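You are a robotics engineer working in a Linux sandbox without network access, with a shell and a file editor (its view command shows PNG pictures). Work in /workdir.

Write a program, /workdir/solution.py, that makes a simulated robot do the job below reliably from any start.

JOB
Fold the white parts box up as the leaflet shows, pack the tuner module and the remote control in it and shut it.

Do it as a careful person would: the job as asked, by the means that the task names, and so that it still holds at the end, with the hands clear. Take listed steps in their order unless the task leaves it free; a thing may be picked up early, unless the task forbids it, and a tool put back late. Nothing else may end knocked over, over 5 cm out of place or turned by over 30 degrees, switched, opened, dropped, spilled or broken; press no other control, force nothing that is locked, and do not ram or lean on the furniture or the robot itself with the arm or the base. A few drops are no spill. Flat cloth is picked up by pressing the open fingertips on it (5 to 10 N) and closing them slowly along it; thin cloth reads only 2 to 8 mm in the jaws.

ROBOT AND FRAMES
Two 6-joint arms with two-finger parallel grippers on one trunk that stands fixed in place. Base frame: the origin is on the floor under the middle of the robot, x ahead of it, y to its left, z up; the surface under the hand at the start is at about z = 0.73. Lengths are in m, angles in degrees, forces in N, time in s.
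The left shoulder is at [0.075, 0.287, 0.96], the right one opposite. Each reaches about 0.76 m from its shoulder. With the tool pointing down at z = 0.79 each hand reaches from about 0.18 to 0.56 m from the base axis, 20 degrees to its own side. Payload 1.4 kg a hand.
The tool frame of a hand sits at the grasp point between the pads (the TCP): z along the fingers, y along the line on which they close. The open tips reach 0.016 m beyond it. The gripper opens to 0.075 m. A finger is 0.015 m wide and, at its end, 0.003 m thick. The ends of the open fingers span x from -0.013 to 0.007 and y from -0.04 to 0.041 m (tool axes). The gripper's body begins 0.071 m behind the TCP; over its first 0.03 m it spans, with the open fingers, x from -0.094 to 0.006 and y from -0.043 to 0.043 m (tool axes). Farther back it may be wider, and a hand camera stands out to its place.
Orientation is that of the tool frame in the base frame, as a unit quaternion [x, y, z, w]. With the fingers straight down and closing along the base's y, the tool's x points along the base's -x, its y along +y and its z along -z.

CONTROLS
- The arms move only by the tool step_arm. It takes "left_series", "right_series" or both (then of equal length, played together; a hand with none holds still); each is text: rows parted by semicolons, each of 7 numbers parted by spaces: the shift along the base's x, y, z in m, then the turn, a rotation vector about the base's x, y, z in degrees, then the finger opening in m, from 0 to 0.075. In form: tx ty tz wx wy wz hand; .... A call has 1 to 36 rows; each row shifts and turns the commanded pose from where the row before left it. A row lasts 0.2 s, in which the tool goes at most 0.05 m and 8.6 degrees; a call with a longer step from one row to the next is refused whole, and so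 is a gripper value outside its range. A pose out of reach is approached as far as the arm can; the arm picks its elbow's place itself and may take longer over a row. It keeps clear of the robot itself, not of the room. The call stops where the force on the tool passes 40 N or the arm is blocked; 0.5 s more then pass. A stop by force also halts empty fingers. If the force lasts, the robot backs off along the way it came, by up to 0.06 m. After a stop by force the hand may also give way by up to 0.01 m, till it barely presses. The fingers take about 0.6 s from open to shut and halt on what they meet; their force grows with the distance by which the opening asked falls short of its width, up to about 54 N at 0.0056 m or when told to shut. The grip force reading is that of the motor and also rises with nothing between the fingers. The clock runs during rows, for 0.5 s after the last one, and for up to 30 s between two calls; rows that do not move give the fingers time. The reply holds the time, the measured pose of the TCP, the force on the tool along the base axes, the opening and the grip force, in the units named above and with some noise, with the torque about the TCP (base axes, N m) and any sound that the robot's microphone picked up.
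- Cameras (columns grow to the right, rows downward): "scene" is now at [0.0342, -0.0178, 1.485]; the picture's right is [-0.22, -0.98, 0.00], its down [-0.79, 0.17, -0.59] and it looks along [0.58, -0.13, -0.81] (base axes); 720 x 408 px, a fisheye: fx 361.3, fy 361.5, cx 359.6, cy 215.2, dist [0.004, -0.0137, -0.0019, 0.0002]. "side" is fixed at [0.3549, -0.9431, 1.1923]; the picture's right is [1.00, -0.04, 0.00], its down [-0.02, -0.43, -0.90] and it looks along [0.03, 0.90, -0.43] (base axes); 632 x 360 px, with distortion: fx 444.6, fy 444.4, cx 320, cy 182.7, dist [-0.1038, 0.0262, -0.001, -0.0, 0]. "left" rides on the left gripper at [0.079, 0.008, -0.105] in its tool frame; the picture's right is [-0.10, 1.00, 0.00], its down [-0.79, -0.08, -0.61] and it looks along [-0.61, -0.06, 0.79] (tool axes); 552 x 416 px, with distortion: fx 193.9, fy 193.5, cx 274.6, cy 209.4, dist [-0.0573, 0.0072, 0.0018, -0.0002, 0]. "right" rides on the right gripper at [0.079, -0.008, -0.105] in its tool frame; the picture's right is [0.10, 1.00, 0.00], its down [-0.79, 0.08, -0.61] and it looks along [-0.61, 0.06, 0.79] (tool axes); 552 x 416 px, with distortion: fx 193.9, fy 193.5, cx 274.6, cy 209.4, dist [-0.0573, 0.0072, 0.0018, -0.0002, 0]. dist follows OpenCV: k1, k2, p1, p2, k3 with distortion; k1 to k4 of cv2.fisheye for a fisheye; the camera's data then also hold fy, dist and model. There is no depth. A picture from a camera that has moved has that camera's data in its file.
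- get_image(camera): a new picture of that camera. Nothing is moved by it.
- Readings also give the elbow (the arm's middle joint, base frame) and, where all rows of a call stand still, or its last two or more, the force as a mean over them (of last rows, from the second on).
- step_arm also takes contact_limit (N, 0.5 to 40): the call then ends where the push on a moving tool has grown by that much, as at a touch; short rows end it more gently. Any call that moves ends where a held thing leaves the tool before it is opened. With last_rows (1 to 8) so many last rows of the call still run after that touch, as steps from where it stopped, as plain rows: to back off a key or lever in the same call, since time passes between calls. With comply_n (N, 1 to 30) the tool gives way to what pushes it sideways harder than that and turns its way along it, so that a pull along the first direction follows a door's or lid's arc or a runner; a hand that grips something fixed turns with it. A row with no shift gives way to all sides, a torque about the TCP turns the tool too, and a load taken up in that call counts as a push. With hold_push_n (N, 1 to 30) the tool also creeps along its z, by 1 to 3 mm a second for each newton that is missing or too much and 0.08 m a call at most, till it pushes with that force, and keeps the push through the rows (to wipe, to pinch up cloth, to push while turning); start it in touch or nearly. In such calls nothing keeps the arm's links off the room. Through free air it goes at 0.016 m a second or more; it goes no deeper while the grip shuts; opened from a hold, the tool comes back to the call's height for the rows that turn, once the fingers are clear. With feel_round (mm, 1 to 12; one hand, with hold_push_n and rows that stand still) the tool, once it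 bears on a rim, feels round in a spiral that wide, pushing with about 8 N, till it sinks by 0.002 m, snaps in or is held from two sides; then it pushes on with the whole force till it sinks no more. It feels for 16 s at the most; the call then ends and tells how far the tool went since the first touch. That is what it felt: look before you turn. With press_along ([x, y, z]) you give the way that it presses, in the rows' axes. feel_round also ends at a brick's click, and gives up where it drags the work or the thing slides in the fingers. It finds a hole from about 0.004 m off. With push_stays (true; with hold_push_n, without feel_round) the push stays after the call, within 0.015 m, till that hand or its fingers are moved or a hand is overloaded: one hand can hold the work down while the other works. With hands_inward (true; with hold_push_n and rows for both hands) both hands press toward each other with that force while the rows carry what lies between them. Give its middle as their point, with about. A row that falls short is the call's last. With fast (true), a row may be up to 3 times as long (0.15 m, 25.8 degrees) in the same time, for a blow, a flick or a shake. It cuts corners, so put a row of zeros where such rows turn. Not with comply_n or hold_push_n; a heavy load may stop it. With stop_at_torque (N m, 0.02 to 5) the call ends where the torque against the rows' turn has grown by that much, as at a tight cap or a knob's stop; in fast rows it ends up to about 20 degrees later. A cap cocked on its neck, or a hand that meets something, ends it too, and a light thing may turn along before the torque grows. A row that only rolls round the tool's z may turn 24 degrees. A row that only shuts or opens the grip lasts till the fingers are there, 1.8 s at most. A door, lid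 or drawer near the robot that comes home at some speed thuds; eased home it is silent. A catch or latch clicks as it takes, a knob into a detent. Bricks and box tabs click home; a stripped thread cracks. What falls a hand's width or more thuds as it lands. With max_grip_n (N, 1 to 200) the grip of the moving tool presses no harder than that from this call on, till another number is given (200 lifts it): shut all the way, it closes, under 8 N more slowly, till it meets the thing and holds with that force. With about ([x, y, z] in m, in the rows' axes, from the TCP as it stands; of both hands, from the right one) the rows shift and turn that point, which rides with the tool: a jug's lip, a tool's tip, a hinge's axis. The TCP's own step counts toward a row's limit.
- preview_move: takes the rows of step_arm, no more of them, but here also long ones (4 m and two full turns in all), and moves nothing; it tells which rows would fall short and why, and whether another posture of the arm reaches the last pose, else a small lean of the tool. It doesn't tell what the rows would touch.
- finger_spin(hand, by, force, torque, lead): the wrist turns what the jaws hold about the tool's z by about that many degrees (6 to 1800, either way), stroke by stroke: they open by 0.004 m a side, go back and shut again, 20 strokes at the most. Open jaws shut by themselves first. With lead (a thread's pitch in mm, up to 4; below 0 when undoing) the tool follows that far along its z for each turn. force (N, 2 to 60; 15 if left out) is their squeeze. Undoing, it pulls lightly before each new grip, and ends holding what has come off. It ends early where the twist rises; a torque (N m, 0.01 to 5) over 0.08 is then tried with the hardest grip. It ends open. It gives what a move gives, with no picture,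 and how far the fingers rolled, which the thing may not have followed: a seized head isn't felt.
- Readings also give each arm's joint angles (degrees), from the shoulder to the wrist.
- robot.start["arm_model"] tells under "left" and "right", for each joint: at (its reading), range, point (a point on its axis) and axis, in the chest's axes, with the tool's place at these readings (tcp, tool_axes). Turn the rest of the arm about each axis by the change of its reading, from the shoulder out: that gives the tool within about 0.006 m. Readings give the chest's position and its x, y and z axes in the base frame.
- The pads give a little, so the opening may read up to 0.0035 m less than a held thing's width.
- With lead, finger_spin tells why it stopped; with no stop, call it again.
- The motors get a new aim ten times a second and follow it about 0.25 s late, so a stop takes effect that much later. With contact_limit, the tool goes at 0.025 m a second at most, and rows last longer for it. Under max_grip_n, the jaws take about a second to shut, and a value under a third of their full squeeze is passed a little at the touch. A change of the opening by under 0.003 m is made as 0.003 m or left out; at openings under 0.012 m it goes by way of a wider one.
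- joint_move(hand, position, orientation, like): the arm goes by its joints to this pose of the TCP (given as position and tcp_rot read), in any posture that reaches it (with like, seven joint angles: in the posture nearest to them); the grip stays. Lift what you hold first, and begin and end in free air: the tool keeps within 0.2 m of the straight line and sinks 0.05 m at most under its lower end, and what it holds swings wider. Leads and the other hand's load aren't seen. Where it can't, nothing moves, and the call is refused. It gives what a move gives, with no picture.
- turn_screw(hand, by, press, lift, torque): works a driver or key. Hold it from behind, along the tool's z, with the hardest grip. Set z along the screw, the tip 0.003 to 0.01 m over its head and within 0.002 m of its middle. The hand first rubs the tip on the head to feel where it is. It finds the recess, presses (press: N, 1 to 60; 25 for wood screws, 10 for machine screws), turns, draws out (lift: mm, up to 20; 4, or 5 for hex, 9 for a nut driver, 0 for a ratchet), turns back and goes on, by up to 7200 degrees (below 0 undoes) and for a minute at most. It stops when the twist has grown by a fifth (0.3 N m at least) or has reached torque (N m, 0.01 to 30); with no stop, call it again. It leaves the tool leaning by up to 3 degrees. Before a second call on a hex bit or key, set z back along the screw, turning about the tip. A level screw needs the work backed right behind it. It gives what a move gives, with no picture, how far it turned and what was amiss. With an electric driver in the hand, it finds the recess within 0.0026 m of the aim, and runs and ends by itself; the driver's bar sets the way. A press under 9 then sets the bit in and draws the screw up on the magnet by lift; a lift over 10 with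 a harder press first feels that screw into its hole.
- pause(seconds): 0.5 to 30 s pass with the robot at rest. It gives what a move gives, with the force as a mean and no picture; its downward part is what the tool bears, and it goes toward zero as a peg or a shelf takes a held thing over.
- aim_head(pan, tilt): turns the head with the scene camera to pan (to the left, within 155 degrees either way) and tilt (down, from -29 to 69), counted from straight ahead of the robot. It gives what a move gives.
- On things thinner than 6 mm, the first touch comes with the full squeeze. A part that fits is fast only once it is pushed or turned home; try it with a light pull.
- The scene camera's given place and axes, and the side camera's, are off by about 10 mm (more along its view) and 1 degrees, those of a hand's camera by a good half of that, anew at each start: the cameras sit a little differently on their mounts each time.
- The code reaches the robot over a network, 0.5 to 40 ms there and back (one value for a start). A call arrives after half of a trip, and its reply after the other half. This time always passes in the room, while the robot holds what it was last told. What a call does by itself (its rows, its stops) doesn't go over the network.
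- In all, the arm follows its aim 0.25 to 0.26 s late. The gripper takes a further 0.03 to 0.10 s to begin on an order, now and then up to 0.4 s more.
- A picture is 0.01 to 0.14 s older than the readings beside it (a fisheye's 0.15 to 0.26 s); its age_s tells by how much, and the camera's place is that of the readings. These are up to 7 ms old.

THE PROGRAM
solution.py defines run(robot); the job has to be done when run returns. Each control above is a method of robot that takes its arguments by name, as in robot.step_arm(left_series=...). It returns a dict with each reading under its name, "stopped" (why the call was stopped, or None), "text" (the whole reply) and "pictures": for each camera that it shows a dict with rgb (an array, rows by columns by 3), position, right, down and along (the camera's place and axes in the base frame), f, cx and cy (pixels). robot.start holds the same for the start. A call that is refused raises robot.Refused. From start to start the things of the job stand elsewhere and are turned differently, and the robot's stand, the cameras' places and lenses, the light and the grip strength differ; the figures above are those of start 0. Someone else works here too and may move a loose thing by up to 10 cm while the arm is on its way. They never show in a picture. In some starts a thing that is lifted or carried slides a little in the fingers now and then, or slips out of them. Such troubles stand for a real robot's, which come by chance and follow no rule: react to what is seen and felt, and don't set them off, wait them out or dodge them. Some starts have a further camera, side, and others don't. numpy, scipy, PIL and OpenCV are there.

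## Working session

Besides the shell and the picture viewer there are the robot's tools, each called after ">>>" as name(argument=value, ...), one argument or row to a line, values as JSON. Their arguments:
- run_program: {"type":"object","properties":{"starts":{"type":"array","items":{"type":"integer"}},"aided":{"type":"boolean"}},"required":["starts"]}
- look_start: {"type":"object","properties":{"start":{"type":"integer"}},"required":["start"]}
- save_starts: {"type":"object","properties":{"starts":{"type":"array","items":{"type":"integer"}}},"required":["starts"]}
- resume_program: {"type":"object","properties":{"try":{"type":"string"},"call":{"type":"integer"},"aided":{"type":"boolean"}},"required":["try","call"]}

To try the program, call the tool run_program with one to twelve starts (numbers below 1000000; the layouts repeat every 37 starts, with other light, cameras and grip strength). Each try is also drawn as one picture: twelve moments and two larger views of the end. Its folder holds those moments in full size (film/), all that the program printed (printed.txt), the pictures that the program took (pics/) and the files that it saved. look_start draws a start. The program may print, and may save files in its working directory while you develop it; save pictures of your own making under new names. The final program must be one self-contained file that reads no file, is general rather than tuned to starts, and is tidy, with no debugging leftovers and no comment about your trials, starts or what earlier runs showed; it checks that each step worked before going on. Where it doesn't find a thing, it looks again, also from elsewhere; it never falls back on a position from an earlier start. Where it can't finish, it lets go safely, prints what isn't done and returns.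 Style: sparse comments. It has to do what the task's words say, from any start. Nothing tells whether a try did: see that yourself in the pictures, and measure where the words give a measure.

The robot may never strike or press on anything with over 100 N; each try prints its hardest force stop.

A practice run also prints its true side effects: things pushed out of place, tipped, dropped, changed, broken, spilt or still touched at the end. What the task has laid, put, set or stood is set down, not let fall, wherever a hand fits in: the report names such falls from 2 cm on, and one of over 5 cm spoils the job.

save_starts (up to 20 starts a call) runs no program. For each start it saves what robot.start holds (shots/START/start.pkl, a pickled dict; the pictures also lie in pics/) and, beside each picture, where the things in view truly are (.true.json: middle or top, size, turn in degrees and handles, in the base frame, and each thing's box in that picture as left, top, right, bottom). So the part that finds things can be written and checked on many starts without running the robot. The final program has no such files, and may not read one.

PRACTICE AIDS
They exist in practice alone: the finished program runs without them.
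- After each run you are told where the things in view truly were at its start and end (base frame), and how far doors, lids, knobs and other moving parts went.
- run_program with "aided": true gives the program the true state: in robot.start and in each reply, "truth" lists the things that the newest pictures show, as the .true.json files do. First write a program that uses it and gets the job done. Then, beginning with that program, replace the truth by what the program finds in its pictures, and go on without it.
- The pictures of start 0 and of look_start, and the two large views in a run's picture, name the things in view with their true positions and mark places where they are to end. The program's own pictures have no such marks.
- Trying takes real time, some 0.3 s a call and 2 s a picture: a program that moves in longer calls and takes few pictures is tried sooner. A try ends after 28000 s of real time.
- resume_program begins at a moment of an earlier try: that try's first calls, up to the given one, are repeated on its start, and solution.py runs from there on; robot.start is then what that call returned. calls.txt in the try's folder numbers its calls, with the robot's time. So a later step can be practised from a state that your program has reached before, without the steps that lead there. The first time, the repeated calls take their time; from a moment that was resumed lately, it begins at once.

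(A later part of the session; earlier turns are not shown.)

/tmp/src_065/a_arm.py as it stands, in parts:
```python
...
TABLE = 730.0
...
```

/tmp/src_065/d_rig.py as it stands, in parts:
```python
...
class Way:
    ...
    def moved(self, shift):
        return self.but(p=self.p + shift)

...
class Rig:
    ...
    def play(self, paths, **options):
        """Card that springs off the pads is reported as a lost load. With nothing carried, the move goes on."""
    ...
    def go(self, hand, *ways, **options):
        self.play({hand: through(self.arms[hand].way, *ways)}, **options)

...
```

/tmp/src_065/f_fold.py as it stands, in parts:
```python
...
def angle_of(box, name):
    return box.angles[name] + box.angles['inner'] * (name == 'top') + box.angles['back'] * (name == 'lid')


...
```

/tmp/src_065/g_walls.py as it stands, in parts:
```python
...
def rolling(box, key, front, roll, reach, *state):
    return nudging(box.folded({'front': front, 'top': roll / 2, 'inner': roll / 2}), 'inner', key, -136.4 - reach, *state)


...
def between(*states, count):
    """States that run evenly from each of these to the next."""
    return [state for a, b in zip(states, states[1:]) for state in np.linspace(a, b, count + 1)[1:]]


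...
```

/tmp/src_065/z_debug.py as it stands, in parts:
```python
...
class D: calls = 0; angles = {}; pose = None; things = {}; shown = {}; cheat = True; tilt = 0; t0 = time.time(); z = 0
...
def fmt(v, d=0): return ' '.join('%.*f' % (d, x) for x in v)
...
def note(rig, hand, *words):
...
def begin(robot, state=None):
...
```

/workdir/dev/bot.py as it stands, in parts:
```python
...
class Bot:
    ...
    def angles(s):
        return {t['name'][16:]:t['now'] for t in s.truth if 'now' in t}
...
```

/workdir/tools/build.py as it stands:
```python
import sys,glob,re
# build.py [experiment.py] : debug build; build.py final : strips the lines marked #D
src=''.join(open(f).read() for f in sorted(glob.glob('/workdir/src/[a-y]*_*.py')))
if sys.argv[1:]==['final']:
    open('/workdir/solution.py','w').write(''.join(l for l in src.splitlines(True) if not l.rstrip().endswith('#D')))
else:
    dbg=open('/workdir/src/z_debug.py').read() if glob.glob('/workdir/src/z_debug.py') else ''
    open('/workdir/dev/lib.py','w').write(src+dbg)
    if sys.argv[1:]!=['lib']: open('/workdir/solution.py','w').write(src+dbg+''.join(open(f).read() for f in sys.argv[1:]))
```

```bash
cd /workdir; for s in 75 77 79 80 81 82 84 88 89; do echo "--- $s"; grep -n -A14 "bend the top" runs/065_start$s/log.txt | cut -c1-260 | head -18; done
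```

```text
--- 75
53:222 == bend the top of the front wall (left, 0, 1, 25) 1.05 at 404 143 175 |
54-234 pinch from -0 inset 6 top 30 end 66 wait 12.0 | l tip 1 -124 74 err 1 -0 -1 F 2 -1 6 g 74.5 | top 6 inner 2
55-244 pinch from 7 inset 6 top 37 end 65 wait 7.4 | l tip -1 -124 73 err -1 -0 -2 F 2 -1 6 g 74.5 | top 8 inner 4 | box moved 2 4 1 tilt 0
56-246 == roll the front wall over the ears (left, 0, 1, 0) (right, 0 50 3, -130, 10, -90) 0.56 at 404 145 175 |
57-255 entry | l tip 2 -206 6 err 2 -0 -0 F -0 1 -1 g 0.0 |
58-258 rolled | l tip 3 -50 28 err 3 4 7 F -0 1 -4 g 19.4 | Rside 90 RFear 90 front 89 top 97 inner 64 Lside 90 LFear 90
59-260 rocked | l tip 3 -66 28 err 3 4 11 F -1 -1 -9 g 14.1 | Rside 88 top 76 inner 94 Lside 88
60-261 rocked | l tip 3 -67 27 err 3 2 9 F -1 -0 -8 g 9.9 | top 70 inner 108
61-262 rocked | l tip 3 -68 26 err 3 2 9 F -1 -0 -7 g 8.7 |
62-263 rocked | l tip 3 -67 25 err 3 2 8 F -1 -0 -7 g 9.1 | top 78 inner 102
63-   264 >> ['heard: click, click'] 
64-264 rocked | l tip 2 -68 25 err 2 2 7 F -1 -0 -7 g 9.1 | top 81 inner 100
65-266 open | l tip 1 -69 84 err 1 1 -4 F -0 -1 5 g 30.0 |
66-268 == bend up the left wing (right, 0, -1, 12) 0.87 at 405 146 176 |
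67-278 pinch from 0 inset 19 top 61 end 59 wait 0.0 | r tip -73 215 69 err -0 2 -6 F -0 0 3 g 74.9 | Lwing 26
--- 77
96:225 == bend the top of the front wall (left, 0, 1, 25) 1.06 at 387 19 177 |
97-   228 VISION left True 0.80 7.4 -14.8 -2.2 {}
98-   231 VISION left True 0.71 7.2 -14.6 -2.2 {}
99-237 pinch from -0 inset 6 top 30 end 66 wait 12.0 | l tip -1 -125 75 err -1 -1 0 F 1 -1 3 g 74.6 | inner 7 top 3
100-   239 VISION left True 0.77 6.9 -15.2 -2.1 {}
101-   242 VISION left True 0.71 7.3 -15.1 -2.1 {}
102-247 pinch from 8 inset 6 top 39 end 65 wait 4.8 | l tip -1 -124 75 err -1 -0 0 F 1 -1 4 g 74.9 | inner 10
103-   249 VISION left True 0.78 7.0 -13.3 -1.7 {}
104-249 == roll the front wall over the ears (left, 0, 1, 0) (right, 0 35 3, -90, 25, 45) 0.97 at 387 23 177 |
105-   253 VISION right True 0.80 6.8 -13.2 -1.8 {}
106-   257 VISION left True 0.68 7.1 -13.4 -1.9 {}
107-258 entry | l tip 0 -205 5 err 0 0 -1 F 0 2 -1 g 0.0 |
108-261 rolled | l tip 2 -51 28 err 2 2 7 F -0 2 -3 g 18.2 | RFear 90 inner 106 top 59 front 89 Rside 87 LFear 90 Lside 87
109-263 rocked | l tip 1 -68 25 err 1 2 7 F -0 -0 -7 g 8.6 | inner 119
110-264 rocked | l tip 1 -68 24 err 1 2 7 F -0 0 -6 g 8.6 |
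--- 79
53:212 == bend the top of the front wall (left, 0, 1, 25) 1.05 at 399 20 178 |
54-224 pinch from -0 inset 6 top 30 end 66 wait 12.0 | l tip 1 -124 76 err 1 -0 1 F 1 -1 4 g 75.0 | inner 4 top 5
55-234 pinch from 7 inset 6 top 38 end 65 wait 6.7 | l tip 0 -125 74 err 0 -1 -1 F 1 -1 5 g 75.0 | inner 7 top 7 | box moved 2 5 0 tilt 0
56-236 == roll the front wall over the ears (left, 0, 1, 0) (right, 0 50 3, -130, 25, -90) 1.00 at 399 24 178 |
57-245 entry | l tip 1 -205 6 err 1 0 -0 F -0 1 -1 g 0.0 |
58-248 rolled | l tip 1 -48 36 err 1 6 14 F -0 2 -7 g 22.1 | RFear 90 inner 115 top 38 front 90 Lside 85 LFear 90
59-250 rocked | l tip -1 -68 28 err -1 2 11 F -0 0 -9 g 8.5 | inner 121 top 58 Lside 88
60-251 rocked | l tip -0 -68 27 err -0 2 10 F -0 0 -8 g 8.5 |
61-252 rocked | l tip -0 -67 27 err -0 2 9 F -0 0 -8 g 8.5 | Rside 88
62-253 rocked | l tip -0 -67 25 err -0 2 8 F -0 0 -7 g 8.5 | top 60
63-254 rocked | l tip -1 -67 25 err -1 2 7 F -0 -0 -6 g 8.5 | inner 119
64-255 rocked | l tip -0 -68 23 err -0 2 6 F -0 0 -7 g 8.5 |
65-256 rocked | l tip -1 -67 22 err -1 2 5 F -0 0 -6 g 8.5 |
66-257 rocked | l tip -1 -68 22 err -1 2 4 F -0 0 -6 g 8.5 |
67-258 rocked | l tip -1 -68 21 err -1 2 4 F -0 0 -5 g 8.5 |
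--- 80
78:255 == bend the top of the front wall (left, 0, 1, 25) 1.07 at 375 169 169 |
79-267 pinch from -0 inset 6 top 30 end 66 wait 12.0 | l tip -1 -124 74 err -1 -0 -1 F 2 -1 6 g 74.6 | top 6 inner 3
80-277 pinch from 8 inset 6 top 39 end 65 wait 5.4 | l tip 0 -122 75 err 0 2 0 F 2 -1 6 g 74.2 | top 8
81-279 == roll the front wall over the ears (left, 0, 1, 0) (right, 0 50 3, -130, 25, -45) 0.66 at 374 171 169 |
82-288 entry | l tip -0 -207 8 err -0 -1 2 F -0 2 -2 g 0.0 |
83-291 rolled | l tip 1 -51 26 err 1 3 5 F 1 2 -7 g 19.8 | Rside 90 RFear 90 front 89 top 96 Lside 90 LFear 90 inner 64
84-293 rocked | l tip 1 -67 26 err 1 3 8 F -0 -1 -9 g 12.8 | top 73 Lside 88 inner 100
85-294 rocked | l tip 1 -68 24 err 1 1 7 F -0 -0 -8 g 9.0 | top 71 inner 109
86-   295 >> ['heard: click, click'] 
87-295 rocked | l tip 0 -68 23 err 0 1 6 F -0 -0 -7 g 9.0 | top 80 inner 101
88-297 open | l tip 1 -70 86 err 1 -1 -2 F -1 -0 4 g 30.1 |
89-299 SHIFT 374 172 169 -> 398 170 179 left (right side, 0, 1, 0, 1) 0.6 |
90-305 shifted | l tip 100 0 35 err 3 0 -0 F -0 0 -2 g 2.6 | | box moved 20 1 9 tilt 0
91-   308 VISION left True 0.66 13.5 -4.9 -1.2 {}
92-308 == bend up the right wing (right, -10, 1, 25) 0.41 at 397 170 178 |
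--- 81
51:226 == bend the top of the front wall (left, 0, 1, 25) 1.06 at 384 20 173 |
52-238 pinch from -0 inset 6 top 30 end 66 wait 12.0 | l tip 1 -124 74 err 1 -0 -1 F 2 -1 5 g 74.6 | top 6
53-249 pinch from 4 inset 6 top 34 end 65 wait 12.0 | l tip -0 -124 75 err -0 -0 -0 F 1 -1 4 g 74.9 | top 9 | box moved 1 4 0 tilt 0
54-259 pinch from 7 inset 6 top 38 end 65 wait 7.1 | l tip 0 -124 75 err 0 0 -0 F 1 -1 5 g 74.9 | top 11
55-268 pinch from 10 inset 6 top 40 end 65 wait 2.8 | l tip 1 -125 74 err 1 -2 -1 F 1 -1 3 g 74.9 | | box moved 0 3 0 tilt 0
56-277 pinch from 10 inset 6 top 41 end 65 wait 1.7 | l tip 1 -124 74 err 1 -0 -1 F 1 -1 4 g 74.9 |
57-279 == roll the front wall over the ears (left, 0, 1, 0) (right, 0 50 3, -130, 25, -90) 1.00 at 385 29 173 |
58-288 entry | l tip 0 -205 6 err 0 1 -0 F 0 1 -1 g 0.0 |
59-291 rolled | l tip 1 -49 30 err 1 5 9 F -0 1 -4 g 19.1 | inner 64 top 96 front 89 RFear 90 Rside 90 LFear 90 Lside 90
60-293 rocked | l tip -0 -64 29 err -0 6 11 F -1 -1 -7 g 16.2 | inner 82 top 84
61-294 rocked | l tip -0 -66 30 err -0 4 12 F -1 -0 -9 g 12.2 | inner 101 top 72 Rside 88 Lside 88
62-295 rocked | l tip -0 -67 28 err -0 3 11 F -1 0 -7 g 8.9 | inner 109
63-296 rocked | l tip -0 -67 28 err -0 3 10 F -0 0 -7 g 8.9 | inner 102 top 79
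64-   297 >> ['heard: click, click'] 
65-297 rocked | l tip -0 -67 26 err -0 3 9 F -1 0 -7 g 8.9 | inner 100 top 80
--- 82
57:228 == bend the top of the front wall (left, 15, 1, 12) 0.54 at 430 -56 172 |
58-240 pinch from -0 inset 6 top 30 end 66 wait 12.0 | l tip 14 -125 74 err -1 -1 -1 F 0 -1 3 g 75.0 | top 6 | box moved 1 3 0 tilt 0
59-251 pinch from 4 inset 6 top 34 end 65 wait 12.0 | l tip 14 -125 73 err -1 -1 -2 F 0 -0 3 g 75.0 | top 10
60-261 pinch from 8 inset 6 top 38 end 65 wait 5.8 | l tip 17 -125 72 err 2 -1 -3 F 1 -1 5 g 75.0 |
61-263 == roll the front wall over the ears (left, 0, 1, 0) (right, 0 35 3, -130, 40, -45) 0.95 at 429 -50 173 |
62-272 entry | l tip -1 -205 6 err -1 1 0 F -0 1 -1 g 0.0 | | box moved 1 3 0 tilt 0
63-275 rolled | l tip 2 -49 35 err 2 5 14 F -0 2 -5 g 21.3 | inner 112 top 42 front 89 Lside 86
64-277 rocked | l tip 0 -68 29 err 0 2 12 F -1 1 -8 g 8.6 | inner 121 top 58 Lside 88
65-278 rocked | l tip -0 -68 29 err -0 2 11 F -1 0 -7 g 8.6 |
66-279 rocked | l tip 0 -68 27 err 0 2 10 F -1 0 -6 g 8.6 |
67-280 rocked | l tip -0 -68 27 err -0 2 9 F -1 0 -7 g 8.6 |
68-281 rocked | l tip -0 -68 26 err -0 2 8 F -1 0 -6 g 8.6 | top 60
69-282 rocked | l tip -0 -68 25 err -0 1 8 F -1 0 -6 g 8.6 |
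70-283 rocked | l tip 0 -68 24 err 0 1 7 F -1 0 -6 g 8.6 | inner 119
71-284 rocked | l tip -0 -68 24 err -0 1 7 F -1 0 -6 g 8.4 |
--- 84
103:259 == bend the top of the front wall (left, 0, 1, 25) 1.07 at 424 5 172 |
104-   262 VISION left True 0.77 -2.5 -24.5 -3.6 {}
105-   265 VISION left True 0.67 -2.6 -24.3 -3.6 {}
106-271 pinch from -0 inset 6 top 30 end 66 wait 12.0 | l tip -1 -124 73 err -1 0 -2 F 1 -1 5 g 74.6 | top 4 inner 4
107-   273 VISION left True 0.81 -4.0 -23.9 -3.6 {}
108-   276 VISION left True 0.65 -3.6 -23.9 -3.6 {}
109-281 pinch from 7 inset 6 top 37 end 65 wait 7.9 | l tip -2 -125 74 err -2 -1 -1 F 1 -1 4 g 74.9 | top 5 inner 8 | box moved 1 4 0 tilt 0
110-   283 VISION left True 0.81 -3.5 -24.3 -3.7 {}
111-283 == roll the front wall over the ears (left, 0, 1, 0) (right, 0 50 3, -90, 40, 0) 0.90 at 424 9 172 |
112-   287 VISION right True 0.72 -3.6 -24.6 -3.8 {}
113-   291 VISION left True 0.72 -3.6 -24.5 -3.8 {}
114-292 entry | l tip 1 -206 7 err 1 -0 1 F 0 1 -1 g 0.0 |
115-295 rolled | l tip -0 -50 27 err -0 4 6 F 0 1 -4 g 19.8 | front 89 top 96 inner 66 Lside 90
116-297 rocked | l tip -1 -67 28 err -1 3 11 F -0 -0 -7 g 12.5 | top 72 inner 101 Lside 88
117-298 rocked | l tip -1 -68 27 err -1 1 10 F -0 0 -7 g 9.0 | inner 110
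--- 88
55:207 == bend the top of the front wall (right, 0, -1, 25) 1.08 at 400 -17 363 |
56-219 pinch from -0 inset 6 top 30 end 66 wait 12.0 | r tip -1 -124 74 err -1 -0 -1 F -1 -2 5 g 74.8 | top 6 inner 2
57-229 pinch from 7 inset 6 top 37 end 65 wait 8.0 | r tip -1 -124 74 err -1 0 -1 F -2 -2 5 g 74.5 | top 9 inner 4 | box moved 0 -4 0 tilt 0
58-231 == roll the front wall over the ears (right, 0, -1, 0) (left, 0 50 3, 130, 25, 90) 1.00 at 398 -22 363 |
59-240 entry | r tip -1 -205 6 err -1 0 0 F 0 1 -1 g 0.0 |
60-243 rolled | r tip -1 -50 29 err -1 3 8 F -0 2 -5 g 19.4 | LFear 90 Lside 90 front 89 top 97 inner 64 RFear 90 Rside 90
61-245 rocked | r tip 1 -66 29 err 1 3 12 F 0 -0 -8 g 15.6 | top 81 inner 87
62-246 rocked | r tip 1 -68 28 err 1 1 11 F 0 0 -8 g 9.2 | Lside 88 top 69 inner 109 Rside 88
63-   247 >> ['heard: click, click'] 
64-247 rocked | r tip 1 -69 27 err 1 1 9 F 0 0 -7 g 8.8 | top 80 inner 101
65-249 open | r tip 0 -72 86 err 0 -2 -2 F 1 -0 3 g 29.9 |
66-251 == bend up the left wing (left, -10, -1, 0) 0.41 at 398 -22 363 |
67-261 pinch from -0 inset 19 top 60 end 59 wait 0.0 | l tip -74 223 74 err -1 -0 -1 F -1 -1 4 g 75.1 | Lwing 26
68-270 pinch from 26 inset 23 top 94 end 46 wait 0.0 | l tip -69 223 76 err -0 0 1 F -1 -1 4 g 75.1 | Lwing 44
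69-279 pinch from 44 inset 31 top 150 end 19 wait 0.0 | l tip -23 224 74 err -2 1 -1 F -0 0 -0 g 75.1 | Lwing 69
--- 89
53:236 == bend the top of the front wall (left, 0, 1, 25) 1.01 at 389 -8 181 |
54-248 pinch from -0 inset 6 top 30 end 66 wait 12.0 | l tip 2 -124 74 err 2 -0 -1 F 2 -2 7 g 74.9 | top 3 inner 6
55-   256 >> ['stopped in row 3 (left hand): the force on the tool passed its limit at 40 N (the readings are from after the stop); the commanded pose is now the measured one'] ['1 0 1', '-0 1 -1']
56-258 pinch from 7 inset 6 top 38 end 65 wait 7.2 | l tip 6 -126 72 err 6 -2 -3 F -0 -0 2 g 74.6 |
57-268 pinch from 8 inset 6 top 38 end 65 wait 6.2 | l tip 0 -125 73 err 0 -1 -2 F 1 -1 5 g 74.9 | inner 10 | box moved 0 4 0 tilt 0
58-270 == roll the front wall over the ears (left, 0, 1, 0) (right, 0 35 3, -90, 25, 45) 1.00 at 390 -5 180 |
59-279 entry | l tip 3 -204 5 err 3 2 -1 F 0 0 1 g 0.0 |
60-282 rolled | l tip 1 -49 25 err 1 4 4 F -0 2 -3 g 19.5 | RFear 90 front 90 top 39 inner 123 LFear 90
61-284 rocked | l tip -0 -67 22 err -0 2 5 F -0 0 -5 g 8.6 | Rside 88 top 59 inner 121 Lside 88
62-285 rocked | l tip -0 -68 21 err -0 2 4 F -0 -0 -4 g 8.6 |
63-286 rocked | l tip -1 -67 21 err -1 2 3 F -0 0 -5 g 8.6 |
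64-287 rocked | l tip -1 -68 20 err -1 2 2 F -0 -0 -5 g 8.6 |
65-288 rocked | l tip -1 -68 19 err -1 2 1 F -0 -0 -4 g 8.6 |
66-289 rocked | l tip -0 -67 18 err -0 2 1 F -0 0 -5 g 8.6 |
67-290 rocked | l tip -1 -68 17 err -1 2 -0 F -0 0 -4 g 8.6 |
```

```bash
cd /workdir; diff -r /tmp/src_063 /tmp/src_065 | cut -c1-200; cat > /tmp/roll.py <<'E'
import glob,re,sys
for f in sorted(glob.glob('/workdir/runs/0[456]*/log.txt')):
    A={}
    n=0
    for l in open(f):
        parts=l.split('|')
        if 'VISION' in l or '>>' in l: continue
        if ' rolled ' in l:
            before=dict(A)
        for k,v in re.findall(r'\b(Rside|Lside|RFear|LFear|top|inner|front) (-?\d+)', '|'.join(parts[1:])): A[k]=int(v)
        if ' rolled ' in l:
            n+=1
            if n==1: print(f.split('/')[-2], 'before', ' '.join('%s %s'%(k,before.get(k,0)) for k in ('Rside','Lside','RFear','LFear','top','inner','front')), '-> top',A.get('top'),'inner',A.get('inner'),'sides',A.get('Rside'),A.get('Lside'), parts[1][:40])
E
python /tmp/roll.py
```

```text
diff -r /tmp/src_063/c_see.py /tmp/src_065/c_see.py
232,241c232,243
<     def scan(self, cam, balls, x, i):
<         """The best angle of one crease, which may be far from the expected one."""
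<         mean, sigma = self.x[i], self.P[i, i] ** 0.5
<         least = -90 if 'ear' in NAMES[i - CREASES.start + 1] else 0
<         angles, scores = np.arange(least, min(mean + 3 * sigma, 130), 2.5), []
<         for x[i] in angles:
<             edge = Outline(cam, self.shape(x), balls, self.table)
<             reach = np.clip(1.6 / edge.pixel, 1.5, 3)
<             scores.append((edge.contrast(cam, edge.at, reach) - 0.4) @ edge.weight)
<         x[i] = angles[np.argmax(scores - np.minimum(0.5 * ((angles - mean) / sigma) ** 2, 4))]
---
>     def scan(self, cam, balls, x, loose):
>         """The best angles of some creases, which may be far from the expected ones, and how well they fit."""
>         for i in list(loose) * min(len(loose), 2):
>             mean, sigma = self.x[i], self.P[i, i] ** 0.5
>             angles, scores = np.arange(-90 * ('ear' in loose[i]), min(mean + 3 * sigma, 130), 2.5), []
>             for x[i] in angles:
>                 edge = Outline(cam, self.shape(x), balls, self.table)
>                 reach = np.clip(1.6 / edge.pixel, 1.5, 3)
>                 scores.append((edge.contrast(cam, edge.at, reach) - 0.4) @ edge.weight)
>             k = np.argmax(scores - np.minimum(0.5 * ((angles - mean) / sigma) ** 2, 4))
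>             x[i] = angles[k]
>         return scores[k], x
294,295c296,298
<             for i in list(loose) * min(len(loose), 2):
<                 self.scan(self.camera(name, raw, q, x), balls, x, i)
---
>             starts = [x, np.where(np.isin(range(len(x)), list(loose)), 0, x)]
>             starts = starts[:1 + (sum(self.P[i, i] > 20 ** 2 for i in loose) > 1)]
>             x = max((self.scan(self.camera(name, raw, q, x), balls, x, loose) for x in starts), key=lambda f: f[0])[1]
diff -r /tmp/src_063/cb_table.py /tmp/src_065/cb_table.py
39c39
<         self.p, self.yaw, self.packed = None, 0.0, False
---
>         self.p, self.yaw, self.lifted, self.packed = None, 0.0, False, False
50,52c50
<         look = view.points.mean((0, 1)) - cam.p
<         lean, half = look / -look[2] * 8, int(95 / view.step)
<         found = []
---
>         look, half, found = view.points.mean((0, 1)) - cam.p, int(119 / view.step), []
54c52,53
<             corners = (np.r_[self.corners(yaw) + lean, self.corners(yaw) - lean][:, 1::-1] / view.step + half) * 16
---
>             rays = look + np.r_[self.corners(yaw) + Z * 8, self.corners(yaw) - Z * 8]
>             corners = ((rays * look[2] / rays[:, 2:] - look)[:, 1::-1] / view.step + half) * 16
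68c67
<             view = TopView(cam, shape, balls, centre + Z * 8, span + 96, step)
---
>             view = TopView(cam, shape, balls, centre + Z * 8, span + 120, step)
76a76,82
> 
>     def lies_in(self, cam, shape, balls):
>         """Whether it shows on the box's floor: as a dark patch, or as marks on the plain card."""
>         view = TopView(cam, shape, balls, shape.point(0, 0, CARD), 100, 2)
>         floor = view.distances(~view.floor) > 8
>         marks = abs(view.light - view.mean_light(floor, 60 if self.dark else 8)) > (0.5 if self.dark else 0.07)
>         return (floor & marks).sum() * view.step ** 2 > 900
diff -r /tmp/src_063/f_fold.py /tmp/src_065/f_fold.py
138c138
< CREASING = {'side': (146, 10), 'wing': (166, 0)}
---
> CREASING = {'side': (145, 10), 'wing': (166, 0)}
190a191,192
>     rig.belief.expect(name, rig.box.angles[name], 5)
>     rig.look(holder.hand)
diff -r /tmp/src_063/g_walls.py /tmp/src_065/g_walls.py
4a5,6
> EAR_GRIPS = [(-1, 30, 12, 0), (-1, 41, 3, 0), (-1, 41, 12, 0), (1, 30, 3, 0), (1, 30, 12, 0), (1, -12, 12, 0),
>              *itertools.product([1], (0, 15), (3, 12), (0, -20, 20))]
36,40c38,42
<     slants = [(1, -12, 12), (-1, 30, 12)] + [(*slant, lean) for slant in ((1, 0), (1, 15), (1, 30), (-1, 41)) for lean in (3, 12)]
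<     for hand, (side, pitch, lean), twist in itertools.product(HANDS, slants, (0, -20, 20)):
<         key = side, pitch, lean, twist
<         ways = [cracking(box, ear, key, 0, out=25), cracking(box, ear, key, 60), sweeping(box, ear, key, 90, push=2),
<                 sweeping(box, ear, key, 160, 0)] + [righting(box, ear, key, -1, 42, 3.5)] * ('back' in ear)
---
>     for hand, key in itertools.product(HANDS, EAR_GRIPS):
>         side, pitch, lean, twist = key
>         ways = [cracking(box, ear, key, min(box.angles[ear], 0), out=20), cracking(box, ear, key, 60),
>                 sweeping(box, ear, key, 90, push=2), sweeping(box, ear, key, 160, 0)]
>         ways += [righting(box, ear, key, -1, 42, 3.5)] * ('back' in ear)
64a67,71
> 
>     def push(rows):
>         rig.play({hand: rows})
>         if norm(rig.arms[hand].here().p - rows[-1].p) > 22:
>             raise Trouble(f'the {ear} jammed')
73,75c80,82
<             above = astride(angle, 85, 25)
<             rig.play({hand: line(rig.arms[hand].way, above) + line(above, astride(angle, 8, 20), 5)
<                       + [astride(angle, 7, 10)] + [astride(a, 7 + a / 5, 0, 2) for a in np.linspace(angle, 70, 8)]})
---
>             above = astride(angle, 85, 20)
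>             rows = line(rig.arms[hand].way, above) + line(above, astride(angle, 8, 20), 5) + [astride(angle, 7, 10)]
>             push(rows + [astride(a, 7 + max(a, 0) / 5, 0, 2) for a in np.linspace(angle, 70, 9)])
80,81c87,89
<         rows += [way(a, min(a / 6, 8), 12 + a / 10, push=2) for a in np.linspace(start, 120, 10)]
<         rows += [way(120 + (top - 120) * t, 8 * (1 - t), out=out * t, push=2 * (1 - t)) for t in np.linspace(0.2, 1, 5)]
---
>         push(rows + [way(a, min(a / 6, 8), 12 + a / 10, push=2) for a in np.linspace(start, 110, 9)])
>         note(rig, hand, 'swept')  #D
>         rows = [way(110 + (top - 110) * t, 8 * min(1.2 - 1.2 * t, 1), out=out * t, push=2 * (1 - t)) for t in np.linspace(1 / 6, 1, 6)]
135c143
<     for k in range(12):
---
>     for k in range(12 if rig.arms[hand].width > 5 else 0):
diff -r /tmp/src_063/h_pack.py /tmp/src_065/h_pack.py
150c150
<     hand, key, height = option.hand, option.key, option.key[6]
---
>     hand, key, height, thing.lifted = option.hand, option.key, option.key[6], True
162c162
<     note(rig, None, 'packed', thing.packed, fmt((vec(*D.things[thing.name]['centre']) * 1000 - Shape(*D.pose, {}).origin) @ Shape(*D.pose, {}).axes))  #D
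---
>     note(rig, None, 'packed', thing.packed, fmt((vec(*D.things[thing.name]['centre']) * 1000 - Shape(*D.pose, {}).origin) @ Shape(*D.pose, {}).axes) if D.things else '')  #D
diff -r /tmp/src_063/k_job.py /tmp/src_065/k_job.py
29,30c29,30
<     return [raising_steps(first + ' side', 87, 80),
<             [*raising_steps(second + ' side', 87, 80), *ears,
---
>     return [raising_steps(first + ' side', 87, 77),
>             [*raising_steps(second + ' side', 87, 77), *ears,
87a88
>     # Ears are left to the hands' cameras, as the head's sees them edge on.
89,90c90,91
<         rig.belief.expect(name, rig.box.angles[name], 25)
<     find_box(rig, FAR)
---
>         rig.belief.expect(name, rig.box.angles[name], 5 if 'ear' in name else 25)
>     *view, balls = find_box(rig, FAR)
92,94c93,97
<         rig.belief.expect(name, rig.box.angles[name], 7)
<     if not step.usual:
<         locate(rig, *step.subject)
---
>         rig.belief.expect(name, rig.box.angles[name], 12 if 'ear' in name else 7)
>     for thing in () if step.usual else step.subject:
>         thing.packed = thing.lifted and thing.lies_in(rig.belief.camera(*view), rig.box, balls)
>         if not thing.packed:
>             locate(rig, thing)
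046_start7 before Rside 0 Lside 0 RFear 0 LFear 0 top 0 inner 0 front 0 -> top 96 inner 65 sides None 90  l tip -19 -50 31 err 1 4 10 F -0 2 -5 g
061_start37 before Rside 94 Lside 87 RFear -37 LFear 87 top 12 inner 0 front 0 -> top 77 inner 85 sides 84 90  l tip 2 -51 33 err 2 3 12 F -0 2 -6 g 1
061_start41 before Rside 86 Lside 89 RFear 85 LFear 90 top 11 inner -2 front 0 -> top 96 inner 64 sides 90 89  r tip 0 -49 31 err 0 4 10 F 0 2 -5 g 18
061_start55 before Rside 93 Lside 85 RFear -83 LFear 88 top 9 inner 4 front 0 -> top 97 inner 64 sides 91 90  l tip 1 -51 30 err 1 2 9 F 0 2 -4 g 18.
061_start71 before Rside 88 Lside 87 RFear 87 LFear 85 top 11 inner -2 front 0 -> top 96 inner 64 sides 90 90  r tip -0 -50 30 err -0 3 9 F 0 2 -4 g 1
063_start37 before Rside 88 Lside 85 RFear 87 LFear 86 top 11 inner -2 front 0 -> top 96 inner 66 sides 90 90  l tip 1 -48 29 err 1 5 8 F 0 1 -4 g 19.
063_start49 before Rside 87 Lside 88 RFear 87 LFear 87 top 7 inner 7 front 0 -> top 97 inner 64 sides 90 90  l tip -18 -50 28 err 2 4 7 F -0 1 -4 g 
063_start50 before Rside 86 Lside 85 RFear 88 LFear 87 top 11 inner -2 front 0 -> top 96 inner 65 sides 90 90  l tip 1 -50 30 err 1 3 9 F -0 2 -4 g 18
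063_start55 before Rside 87 Lside 85 RFear 87 LFear 87 top 8 inner 6 front 0 -> top 97 inner 64 sides 90 90  l tip 1 -52 31 err 1 2 10 F -0 2 -5 g 1
063_start63 before Rside 87 Lside 86 RFear 86 LFear 89 top 7 inner 4 front 0 -> top 96 inner 65 sides 90 90  l tip -0 -50 30 err -0 3 9 F 0 2 -5 g 1
063_start68 before Rside 87 Lside 86 RFear 90 LFear 88 top 9 inner 2 front 0 -> top 96 inner 64 sides 90 90  r tip -1 -49 32 err -1 4 11 F 1 2 -4 g 
063_start71 before Rside 86 Lside 86 RFear 88 LFear 86 top 11 inner 0 front 0 -> top 94 inner 68 sides 90 90  r tip -0 -50 30 err -0 3 9 F 0 2 -4 g 1
064_start47 before Rside 90 Lside 85 RFear 1 LFear 88 top 5 inner 6 front 0 -> top 14 inner 6 sides 83 85  l tip -1 -39 23 err -1 14 2 F 0 -0 -0 g
065_start75 before Rside 86 Lside 85 RFear 86 LFear 86 top 8 inner 4 front 0 -> top 97 inner 64 sides 90 90  l tip 3 -50 28 err 3 4 7 F -0 1 -4 g 19
065_start77 before Rside 86 Lside 84 RFear 87 LFear 85 top 3 inner 10 front 0 -> top 59 inner 106 sides 87 87  l tip 2 -51 28 err 2 2 7 F -0 2 -3 g 18
065_start79 before Rside 86 Lside 82 RFear 86 LFear 84 top 7 inner 7 front 0 -> top 38 inner 115 sides 86 85  l tip 1 -48 36 err 1 6 14 F -0 2 -7 g 2
065_start80 before Rside 87 Lside 85 RFear 86 LFear 87 top 8 inner 3 front 0 -> top 96 inner 64 sides 90 90  l tip 1 -51 26 err 1 3 5 F 1 2 -7 g 19.
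065_start81 before Rside 86 Lside 85 RFear 86 LFear 86 top 11 inner 0 front 0 -> top 96 inner 64 sides 90 90  l tip 1 -49 30 err 1 5 9 F -0 1 -4 g 19
065_start82 before Rside 87 Lside 82 RFear 90 LFear 89 top 10 inner 0 front 0 -> top 42 inner 112 sides 87 86  l tip 2 -49 35 err 2 5 14 F -0 2 -5 g 2
065_start84 before Rside 92 Lside 85 RFear 89 LFear 88 top 5 inner 8 front 0 -> top 96 inner 66 sides 92 90  l tip -0 -50 27 err -0 4 6 F 0 1 -4 g 1
065_start88 before Rside 84 Lside 86 RFear 87 LFear 86 top 9 inner 4 front 0 -> top 97 inner 64 sides 90 90  r tip -1 -50 29 err -1 3 8 F -0 2 -5 g 
065_start89 before Rside 85 Lside 86 RFear 87 LFear 86 top 3 inner 10 front 0 -> top 39 inner 123 sides 85 86  l tip 1 -49 25 err 1 4 4 F -0 2 -3 g 19
```

```bash
cd /workdir; cat > exp/e.py <<'E'
def run(robot):
    rig = begin(robot, ('065_start82', 272))
    hand, key = 'left', (0, 1, 0)
    def way(*state): return rolling(rig.box, key, *state)
    box = rig.box
    spot = way(box.angles['front'], angle_of(box, 'top'), 56, 40).moved(box.way(0, -14, -12))
    entry = spot.moved(Z * max(TABLE + 6 - spot.p[2], 0))
    front, roll = rig.box.angles['front'], angle_of(rig.box, 'top')
    states = [(front, roll, 52, 40, 0, 0, 0), (max(front, 15), roll + 15, 48, 40, 0, 2, 0),
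              (max(front, 45), roll + 22, 47, 35, 0, 2, 0), (max(front, 70), roll + 24, 46, 28, 35, 2, 0),
              (88, roll + 26, 46, 22, 70, 2.3, 0), (88, max(75, roll + 30), 44, 20, 72, 4, -1),
              (89, max(100, roll + 35), 44, 18, 66, 4.5, 0), (90, 122, 45, 12, 51, 4.5, 2), (90, 141, 44, 7, 38, 3, 3),
              (90, 153, 43, 3, 29, 1.5, 3), (90, 166, 41, 0, 18, 0, 2)]
    rig.go(hand, entry.moved(rig.box.way(0, 14)))
    S = between(*states, count=4)
    for i in range(0, len(S), 2):
        rig.play({hand: [way(*s) for s in S[i:i+2]]})
        D.shown = {k: v for k, v in D.shown.items() if k not in ('top', 'inner', 'front', 'left side', 'right side', 'left front ear', 'right front ear')}
        note(rig, hand, fmt(S[i+1][:2]), 'z %.1f tilt %.1f' % (D.z, D.tilt))
E
python tools/build.py exp/e.py; ls runs/065_start82/st | grep -E '^27[0-9]' | tr '\n' ' '; cat src/b_box.py | head -70
```

```text
270.pkl 272.pkl 273.pkl 275.pkl 276.pkl 277.pkl 278.pkl 279.pkl 

# ---------------------------------------------------------------- the box

CARD = 3.0


def cut_blank():
    """For each panel: its parent, a point on its crease, the crease's axis and its outline when flat."""
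    panels = {}

    def add(name, parent, pivot, axis, corners):
        c = np.array(corners, float)
        if np.sum(c[:, 0] * np.roll(c[:, 1], -1) - c[:, 1] * np.roll(c[:, 0], -1)) < 0:
            c = c[::-1]
        panels[name] = (parent, vec(*pivot, CARD / 2), axis, c)

    def both(half):
        return half + [(-x, y) for x, y in half[::-1]]

    add('base', None, (0, 0), X, both([(96.5, -71.5), (96.5, 71.5)]))
    add('front', 'base', (0, -71.5), -X, both([(96.5, -129.6), (96.5, -71.5)]))
    add('top', 'front', (0, -129.6), -X, both([(94, -136.4), (94, -129.6)]))
    add('inner', 'top', (0, -136.4), -X,
        both([(37, -193), (37, -195.7), (68, -195.7), (68, -193), (91.1, -193), (94, -136.4)]))
    add('back', 'base', (0, 71.5), X, both([(96.5, 71.5), (96.5, 129.7)]))
    add('lid', 'back', (0, 129.7), X, both([(92, 129.7), (92, 262.6)]))
    add('flap', 'lid', (0, 262.6), X, both([(87.6, 262.6), (75.6, 312.2)]))
    ear = np.array([(99.2, 68.3), (152.8, 68.3), (152.8, 108), (142.6, 128.4), (99.2, 128.4)])
    wing = np.array([(92, 134.3), (106, 140.1), (116.4, 148.8), (130, 167.2), (142.1, 190.9), (142.1, 236.4),
                     (92, 256.4)])
    side = np.array([(96.5, -68.3), (154.7, -68.3), (154.7, 68.3), (96.5, 68.3)])
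    for s, tag in ((1, 'right '), (-1, 'left ')):
        add(tag + 'side', 'base', (s * 96.5, 0), -Y * s, side * (s, 1))
        add(tag + 'front ear', tag + 'side', (s * 126, -68.3), -X, ear * (s, -1))
        add(tag + 'back ear', tag + 'side', (s * 126, 68.3), X, ear * (s, 1))
        add(tag + 'wing', 'lid', (s * 92, 213), -Y * s, wing * (s, 1))
    return panels


PANELS = cut_blank()
NAMES = list(PANELS)


def family(name):
    """A panel and all that hang on it."""
    found = [name]
    for child, (parent, *_) in PANELS.items():
        if parent in found:
            found.append(child)
    return found


def within(corners, points):
    (x0, y0), (x1, y1) = corners.T[:, :, None], np.roll(corners, -1, 0).T[:, :, None]
    x, y = points[:, 0], points[:, 1]
    return (((y0 > y) != (y1 > y)) & (x < x0 + (x1 - x0) * (y - y0) / (y1 - y0 + 1e-9))).sum(0) % 2 == 1


def sample_blank():
    rim, fill = [], []
    grid = np.array(list(itertools.product(range(-160, 161, 10), range(-200, 320, 10))), float)
    for k, (*_, corners) in enumerate(PANELS.values()):
        fill += [(*p, CARD / 2, k) for p in grid[within(corners, grid)]]
        for a, b in zip(corners, np.roll(corners, -1, 0)):
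            count = round(norm(b - a) / 6)
            out = np.cross((*(b - a), 0), Z) / norm(b - a)
            rim += [(*(a + (b - a) * (i + 0.5) / count), CARD / 2, *out, k) for i in range(count)]
    rim = np.array(rim)
    cut = ~np.any([within(panel[3], rim[:, :3] + rim[:, 3:6]) for panel in PANELS.values()], 0)
```

>>> resume_program(
  try="065_start82",
  call=272,
  aided=true,
)

```text
start 82: the program ran to its end; ended at 572 s after 23 calls; force stops 1, the hardest at 40 N; side effects: parts box is still touched; parts box front is still touched; parts box inner is still touched; picture: runs/066_start82/film.png
truly, at the start (base frame, m): white parts box middle [0.449, -0.049, 0.731], turned -135.0 degrees; tuner module middle [0.345, 0.237, 0.738], turned -107.0 degrees; white parts box inside top [0.451, -0.05, 0.733], turned -135.0 degrees; remote control middle [0.548, -0.387, 0.738], turned 84.0 degrees; green magnet ring middle [0.338, -0.536, 0.745], turned -78.0 degrees; blue magnet ring middle [0.338, -0.602, 0.745], turned -78.0 degrees; white parts box inner wall middle [0.333, 0.068, 0.731], turned to -0.0 degrees (shut 90.0, open 0.0); white parts box wall top middle [0.356, 0.045, 0.731], turned to -0.0 degrees (shut 90.0, open 0.0); white parts box front wall middle [0.378, 0.022, 0.731], turned to -0.0 degrees (shut 90.0, open 0.0); spacer ring middle [0.343, -0.669, 0.745], turned -90.0 degrees; ring board middle [0.388, -0.635, 0.737], turned -90.0 degrees; red magnet ring middle [0.433, -0.6, 0.745], turned -105.0 degrees; spacer ring middle [0.438, -0.535, 0.745], turned -90.0 degrees; white parts box left front ear middle [0.47, 0.109, 0.731], turned to -0.0 degrees (shut 90.0, open 0.0); white parts box right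 front ear middle [0.292, -0.068, 0.731], turned to -0.0 degrees (shut 90.0, open 0.0); green magnet ring middle [0.433, -0.668, 0.745], turned -105.0 degrees
truly, at the end (base frame, m): white parts box middle [0.431, -0.057, 0.731], turned 171.0 degrees; tuner module middle [0.345, 0.237, 0.738], turned -107.0 degrees; white parts box inside top [0.43, -0.058, 0.733], turned 171.0 degrees; remote control middle [0.548, -0.387, 0.738], turned 84.0 degrees; white parts box inner wall middle [0.439, 0.0, 0.767], turned to 113.4 degrees (shut 90.0, open 0.0); white parts box wall top middle [0.441, 0.012, 0.792], turned to 47.6 degrees (shut 90.0, open 0.0); white parts box front wall middle [0.442, 0.014, 0.761], turned to 89.6 degrees (shut 90.0, open 0.0); white parts box back wall middle [0.415, -0.156, 0.731], turned to 0.1 degrees (shut 90.0, open 0.0); white parts box right front ear middle [0.373, 0.021, 0.762], turned to 89.6 degrees (shut 90.0, open 0.0); white parts box right back ear middle [0.353, -0.11, 0.762], turned to 96.4 degrees (shut 90.0, open 0.0); white parts box left front ear middle [0.509, 0.0, 0.762], turned to 89.7 degrees (shut 90.0, open 0.0); white parts box left back ear middle [0.488, -0.133, 0.762], turned to 93.9 degrees (shut 90.0, open 0.0); white parts box right side middle [0.334, -0.042, 0.761], turned to 86.8 degrees (shut 90.0, open 0.0); white parts box left side middle [0.528, -0.072, 0.761], turned to 86.7 degrees (shut 90.0, open 0.0); white parts box lid middle [0.4, -0.251, 0.732], turned to -0.0 degrees (shut 90.0, open 0.0); white parts box right lid wing middle [0.287, -0.236, 0.732], turned to 0.1 degrees (shut 90.0, open 0.0)
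truly, parts that move: white parts box inner wall turns from 90 (shut) to 0 (open) degrees: -0 at the start, -1.5 to 113.4 on the way, 113.4 at the end; white parts box wall top turns from 90 (shut) to 0 (open) degrees: -0 at the start, -0.1 to 51.5 on the way, 47.6 at the end; white parts box front wall turns from 90 (shut) to 0 (open) degrees: -0 at the start, -7.7 to 90.5 on the way, 89.6 at the end; white parts box left front ear turns from 90 (shut) to 0 (open) degrees: -0 at the start, -6 to 150 on the way, 89.7 at the end; white parts box right front ear turns from 90 (shut) to 0 (open) degrees: -0 at the start, -22.2 to 152 on the way, 89.6 at the end; white parts box right back ear turns from 90 (shut) to 0 (open) degrees: 0 at the start, -22.4 to 162.6 on the way, 96.4 at the end; white parts box right side turns from 90 (shut) to 0 (open) degrees: -0 at the start, -0 to 146.1 on the way, 86.8 at the end; white parts box right lid wing turns from 90 (shut) to 0 (open) degrees: 0 at the start, 0 to 0.2 on the way, 0.1 at the end
```

```bash
cd /workdir; cut -c1-200 runs/066_start82/log.txt; sed -n 1,56p runs/065_start82/log.txt | grep -E "ear|side|nudged|left \|" | cut -c1-170 | tail -32
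```

```text
274 8 17 z 0.0 tilt 0.0 | l tip 1 -184 29 err 1 -2 -2 F 1 2 1 g 0.0 | inner 3 top 17 front 5 LFear 88 RFear 90 Rside 86 Lside 81 | box moved 1 3 0 tilt 0
275 15 25 z 0.0 tilt 0.0 | l tip 0 -173 51 err 0 -2 2 F 0 2 1 g 0.0 | inner 7 top 24 front 11 LFear 88 RFear 90 Rside 86 Lside 81
276 30 28 z 0.0 tilt 0.0 | l tip 0 -155 74 err 0 -2 -0 F 0 2 0 g 0.0 | inner 11 top 28 front 22 LFear 88 RFear 90 Rside 86 Lside 81
277 45 32 z 0.0 tilt 0.0 | l tip -0 -129 94 err -0 -1 -0 F 0 2 -0 g 0.0 | inner 11 top 30 front 38 LFear 88 RFear 90 Rside 86 Lside 81
278 58 33 z 0.0 tilt 0.0 | l tip -0 -103 106 err -0 3 3 F 0 2 -1 g 17.7 | inner 10 top 28 front 56 LFear 88 RFear 90 Rside 86 Lside 81
279 70 34 z 0.0 tilt 0.0 | l tip -0 -79 111 err -0 3 3 F -0 2 -2 g 34.6 | inner 7 top 24 front 72 LFear 88 RFear 90 Rside 86 Lside 81
280 79 35 z 0.0 tilt 0.0 | l tip 0 -61 111 err 0 4 3 F 0 2 -2 g 52.4 | inner 7 top 23 front 82 LFear 88 RFear 90 Rside 86 Lside 81
281 88 36 z 0.0 tilt 0.0 | l tip 0 -43 109 err 0 5 4 F 0 2 -3 g 69.5 | inner 7 top 24 front 90 LFear 92 RFear 90 Rside 86 Lside 81
282 88 55 z 0.0 tilt 0.0 | l tip 0 -32 100 err 0 4 6 F 0 1 -4 g 69.5 | inner 12 top 33 front 90 LFear 94 RFear 91 Rside 86 Lside 81
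283 88 75 z 0.0 tilt 0.0 | l tip 1 -24 83 err 1 4 4 F -0 0 -5 g 72.8 | inner 14 top 52 front 90 LFear 98 RFear 92 Rside 86 Lside 81
284 88 88 z 0.0 tilt 0.0 | l tip 0 -20 74 err 0 4 5 F -1 0 -7 g 68.8 | inner 26 top 51 front 90 LFear 97 RFear 92 Rside 86 Lside 82
285 89 100 z 0.0 tilt 0.0 | l tip 1 -21 63 err 1 3 5 F -0 -0 -6 g 66.1 | inner 43 top 50 front 90 LFear 95 RFear 90 Rside 86 Lside 82
286 90 111 z 0.0 tilt 0.0 | l tip 1 -21 55 err 1 3 5 F 0 -0 -7 g 58.9 | inner 58 top 46 front 90 LFear 96 RFear 92 Rside 86 Lside 83
287 90 122 z 0.0 tilt 0.0 | l tip 1 -24 44 err 1 2 3 F -0 0 -7 g 51.5 | inner 72 top 46 front 90 LFear 93 RFear 91 Rside 86 Lside 84
288 90 132 z 0.0 tilt 0.0 | l tip 1 -26 40 err 1 5 6 F -0 0 -6 g 44.6 | inner 78 top 47 front 89 LFear 91 RFear 90 Rside 86 Lside 84
289 90 141 z 0.0 tilt 0.0 | l tip 1 -33 37 err 1 4 9 F -0 1 -5 g 38.0 | inner 88 top 46 front 88 LFear 89 RFear 90 Rside 86 Lside 85
   290 >> ['stopped in row 2 (left hand): the held thing left the tool; the commanded pose is now the measured one'] ['2 -0 1', '1 0 0']
292 90 147 z 0.0 tilt 0.0 | l tip 1 -37 34 err 1 3 8 F -1 2 -8 g 32.9 | inner 96 top 45 front 89 LFear 90 RFear 90 Rside 86 Lside 85
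293 90 153 z 0.0 tilt 0.0 | l tip 1 -40 33 err 1 4 9 F -0 2 -6 g 28.3 | inner 102 top 45 front 89 LFear 90 RFear 90 Rside 86 Lside 86
294 90 160 z 0.0 tilt 0.0 | l tip 1 -45 32 err 1 4 10 F -0 2 -5 g 23.8 | inner 108 top 46 front 89 LFear 90 RFear 90 Rside 86 Lside 86
295 90 166 z 0.0 tilt 0.0 | l tip 0 -50 31 err 0 4 10 F -0 2 -5 g 19.2 | inner 113 top 48 front 90 LFear 90 RFear 90 Rside 87 Lside 87
123 pressed | r tip 59 2 28 err 0 2 -2 F -3 -0 -14 g 0.0 | RFear -22 RBear -22 Rside 146
124 up | r tip 117 -0 89 err 0 -0 -1 F 0 -0 4 g 0.0 | RFear -8 RBear -8 Rside 86
   126 VISION right True 0.75 1.6 6.8 1.1 {'RFear': '-18/-8'}
130 == fold in the left front ear (left, -1, 41, 3, 0) (right, 0 50 3, -90, 10, 45) 1.00 at 406 -29 179 |
139 cracked | l tip -55 -84 17 err 4 2 -4 F 1 1 1 g 44.6 | LFear 69 Lside 83
141 swept | l tip -56 -51 21 err 2 4 -2 F -0 1 -0 g 53.4 | LFear 115 Lside 78
142 top | l tip -76 -36 24 err 1 -3 -0 F -0 1 -2 g 26.6 | LFear 150
144 up | l tip -30 -93 81 err 0 0 -4 F -0 0 -0 g 56.8 | LFear 89
148 == fold in the left back ear (right, 1, 15, 3, 0) (left, 0 -100 3, 130, 10, -90) 1.00 at 404 -30 181 |
157 cracked | r tip -57 84 19 err 2 -3 -2 F 0 -2 -0 g 45.0 | LBear 70
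159 swept | r tip -56 57 19 err 2 2 -4 F -0 -3 -1 g 53.0 | Lside 71 LBear 103
160 top | r tip -87 35 21 err 1 7 -3 F 0 -2 -1 g 15.4 | Lside 82 LBear 162
162 up | r tip -29 93 84 err 1 -1 -1 F -0 -0 0 g 57.4 | Lside 78 LBear 96
   164 VISION right True 0.73 0.9 5.9 1.7 {'LBear': '102/96'}
165 nudged | r tip -94 30 43 err 3 -0 1 F 3 -1 -3 g 40.5 | Lside 92 LBear 94
166 left | r tip -111 31 80 err 1 1 -5 F 0 1 2 g 40.3 | Lside 82
168 == fold in the right front ear (left, -1, 30, 12, 0) (right, 0 50 3, -50, 10, -45) 1.00 at 403 -30 181 |
177 cracked | l tip 79 -92 15 err 20 -6 -6 F -3 3 -2 g 45.0 | RFear 35 Rside 89
Trying again to fold in the right front ear: the right front ear jammed.
   190 VISION scene True 0.84 1.9 7.4 0.5 {'RFear': '-9/22'}
190 == fold in the right front ear (left, 1, 15, 3, -20) (right, 0 50 3, -50, 10, 0) 1.00 at 427 -53 174 | RFear 22 Rside 86 | box moved 21 -24 -5 tilt 0
199 cracked | l tip 61 -85 20 err 2 2 -1 F -1 2 -1 g 45.0 | RFear 63 Rside 82 | box moved 4 -3 -2 tilt 0
201 swept | l tip 59 -51 25 err 1 4 2 F 0 2 -3 g 53.6 | RFear 116 Rside 79
202 top | l tip 78 -39 21 err 1 -6 -3 F 0 2 -2 g 26.6 | RFear 152
204 up | l tip 32 -94 86 err 2 -0 1 F 0 -0 1 g 57.6 | RFear 90
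208 == fold in the right back ear (right, -1, 41, 3, 0) (left, 0 -50 3, 90, 10, 45) 1.00 at 429 -55 172 |
217 cracked | r tip 57 83 23 err -2 -3 2 F -1 -3 -3 g 45.0 | RBear 71 Rside 82
219 swept | r tip 61 50 22 err 3 -5 -1 F -0 -2 -3 g 53.6 | RBear 115
220 top | r tip 87 34 20 err -1 6 -4 F 0 -2 -1 g 15.8 | RBear 162
222 up | r tip 30 96 82 err -0 2 -3 F 1 1 2 g 57.0 | RBear 97 Rside 80
225 nudged | r tip 95 19 42 err -2 -1 0 F -3 1 2 g 40.3 | Rside 92
226 left | r tip 111 19 87 err -1 -1 2 F 0 -0 -1 g 40.1 | Rside 87
```

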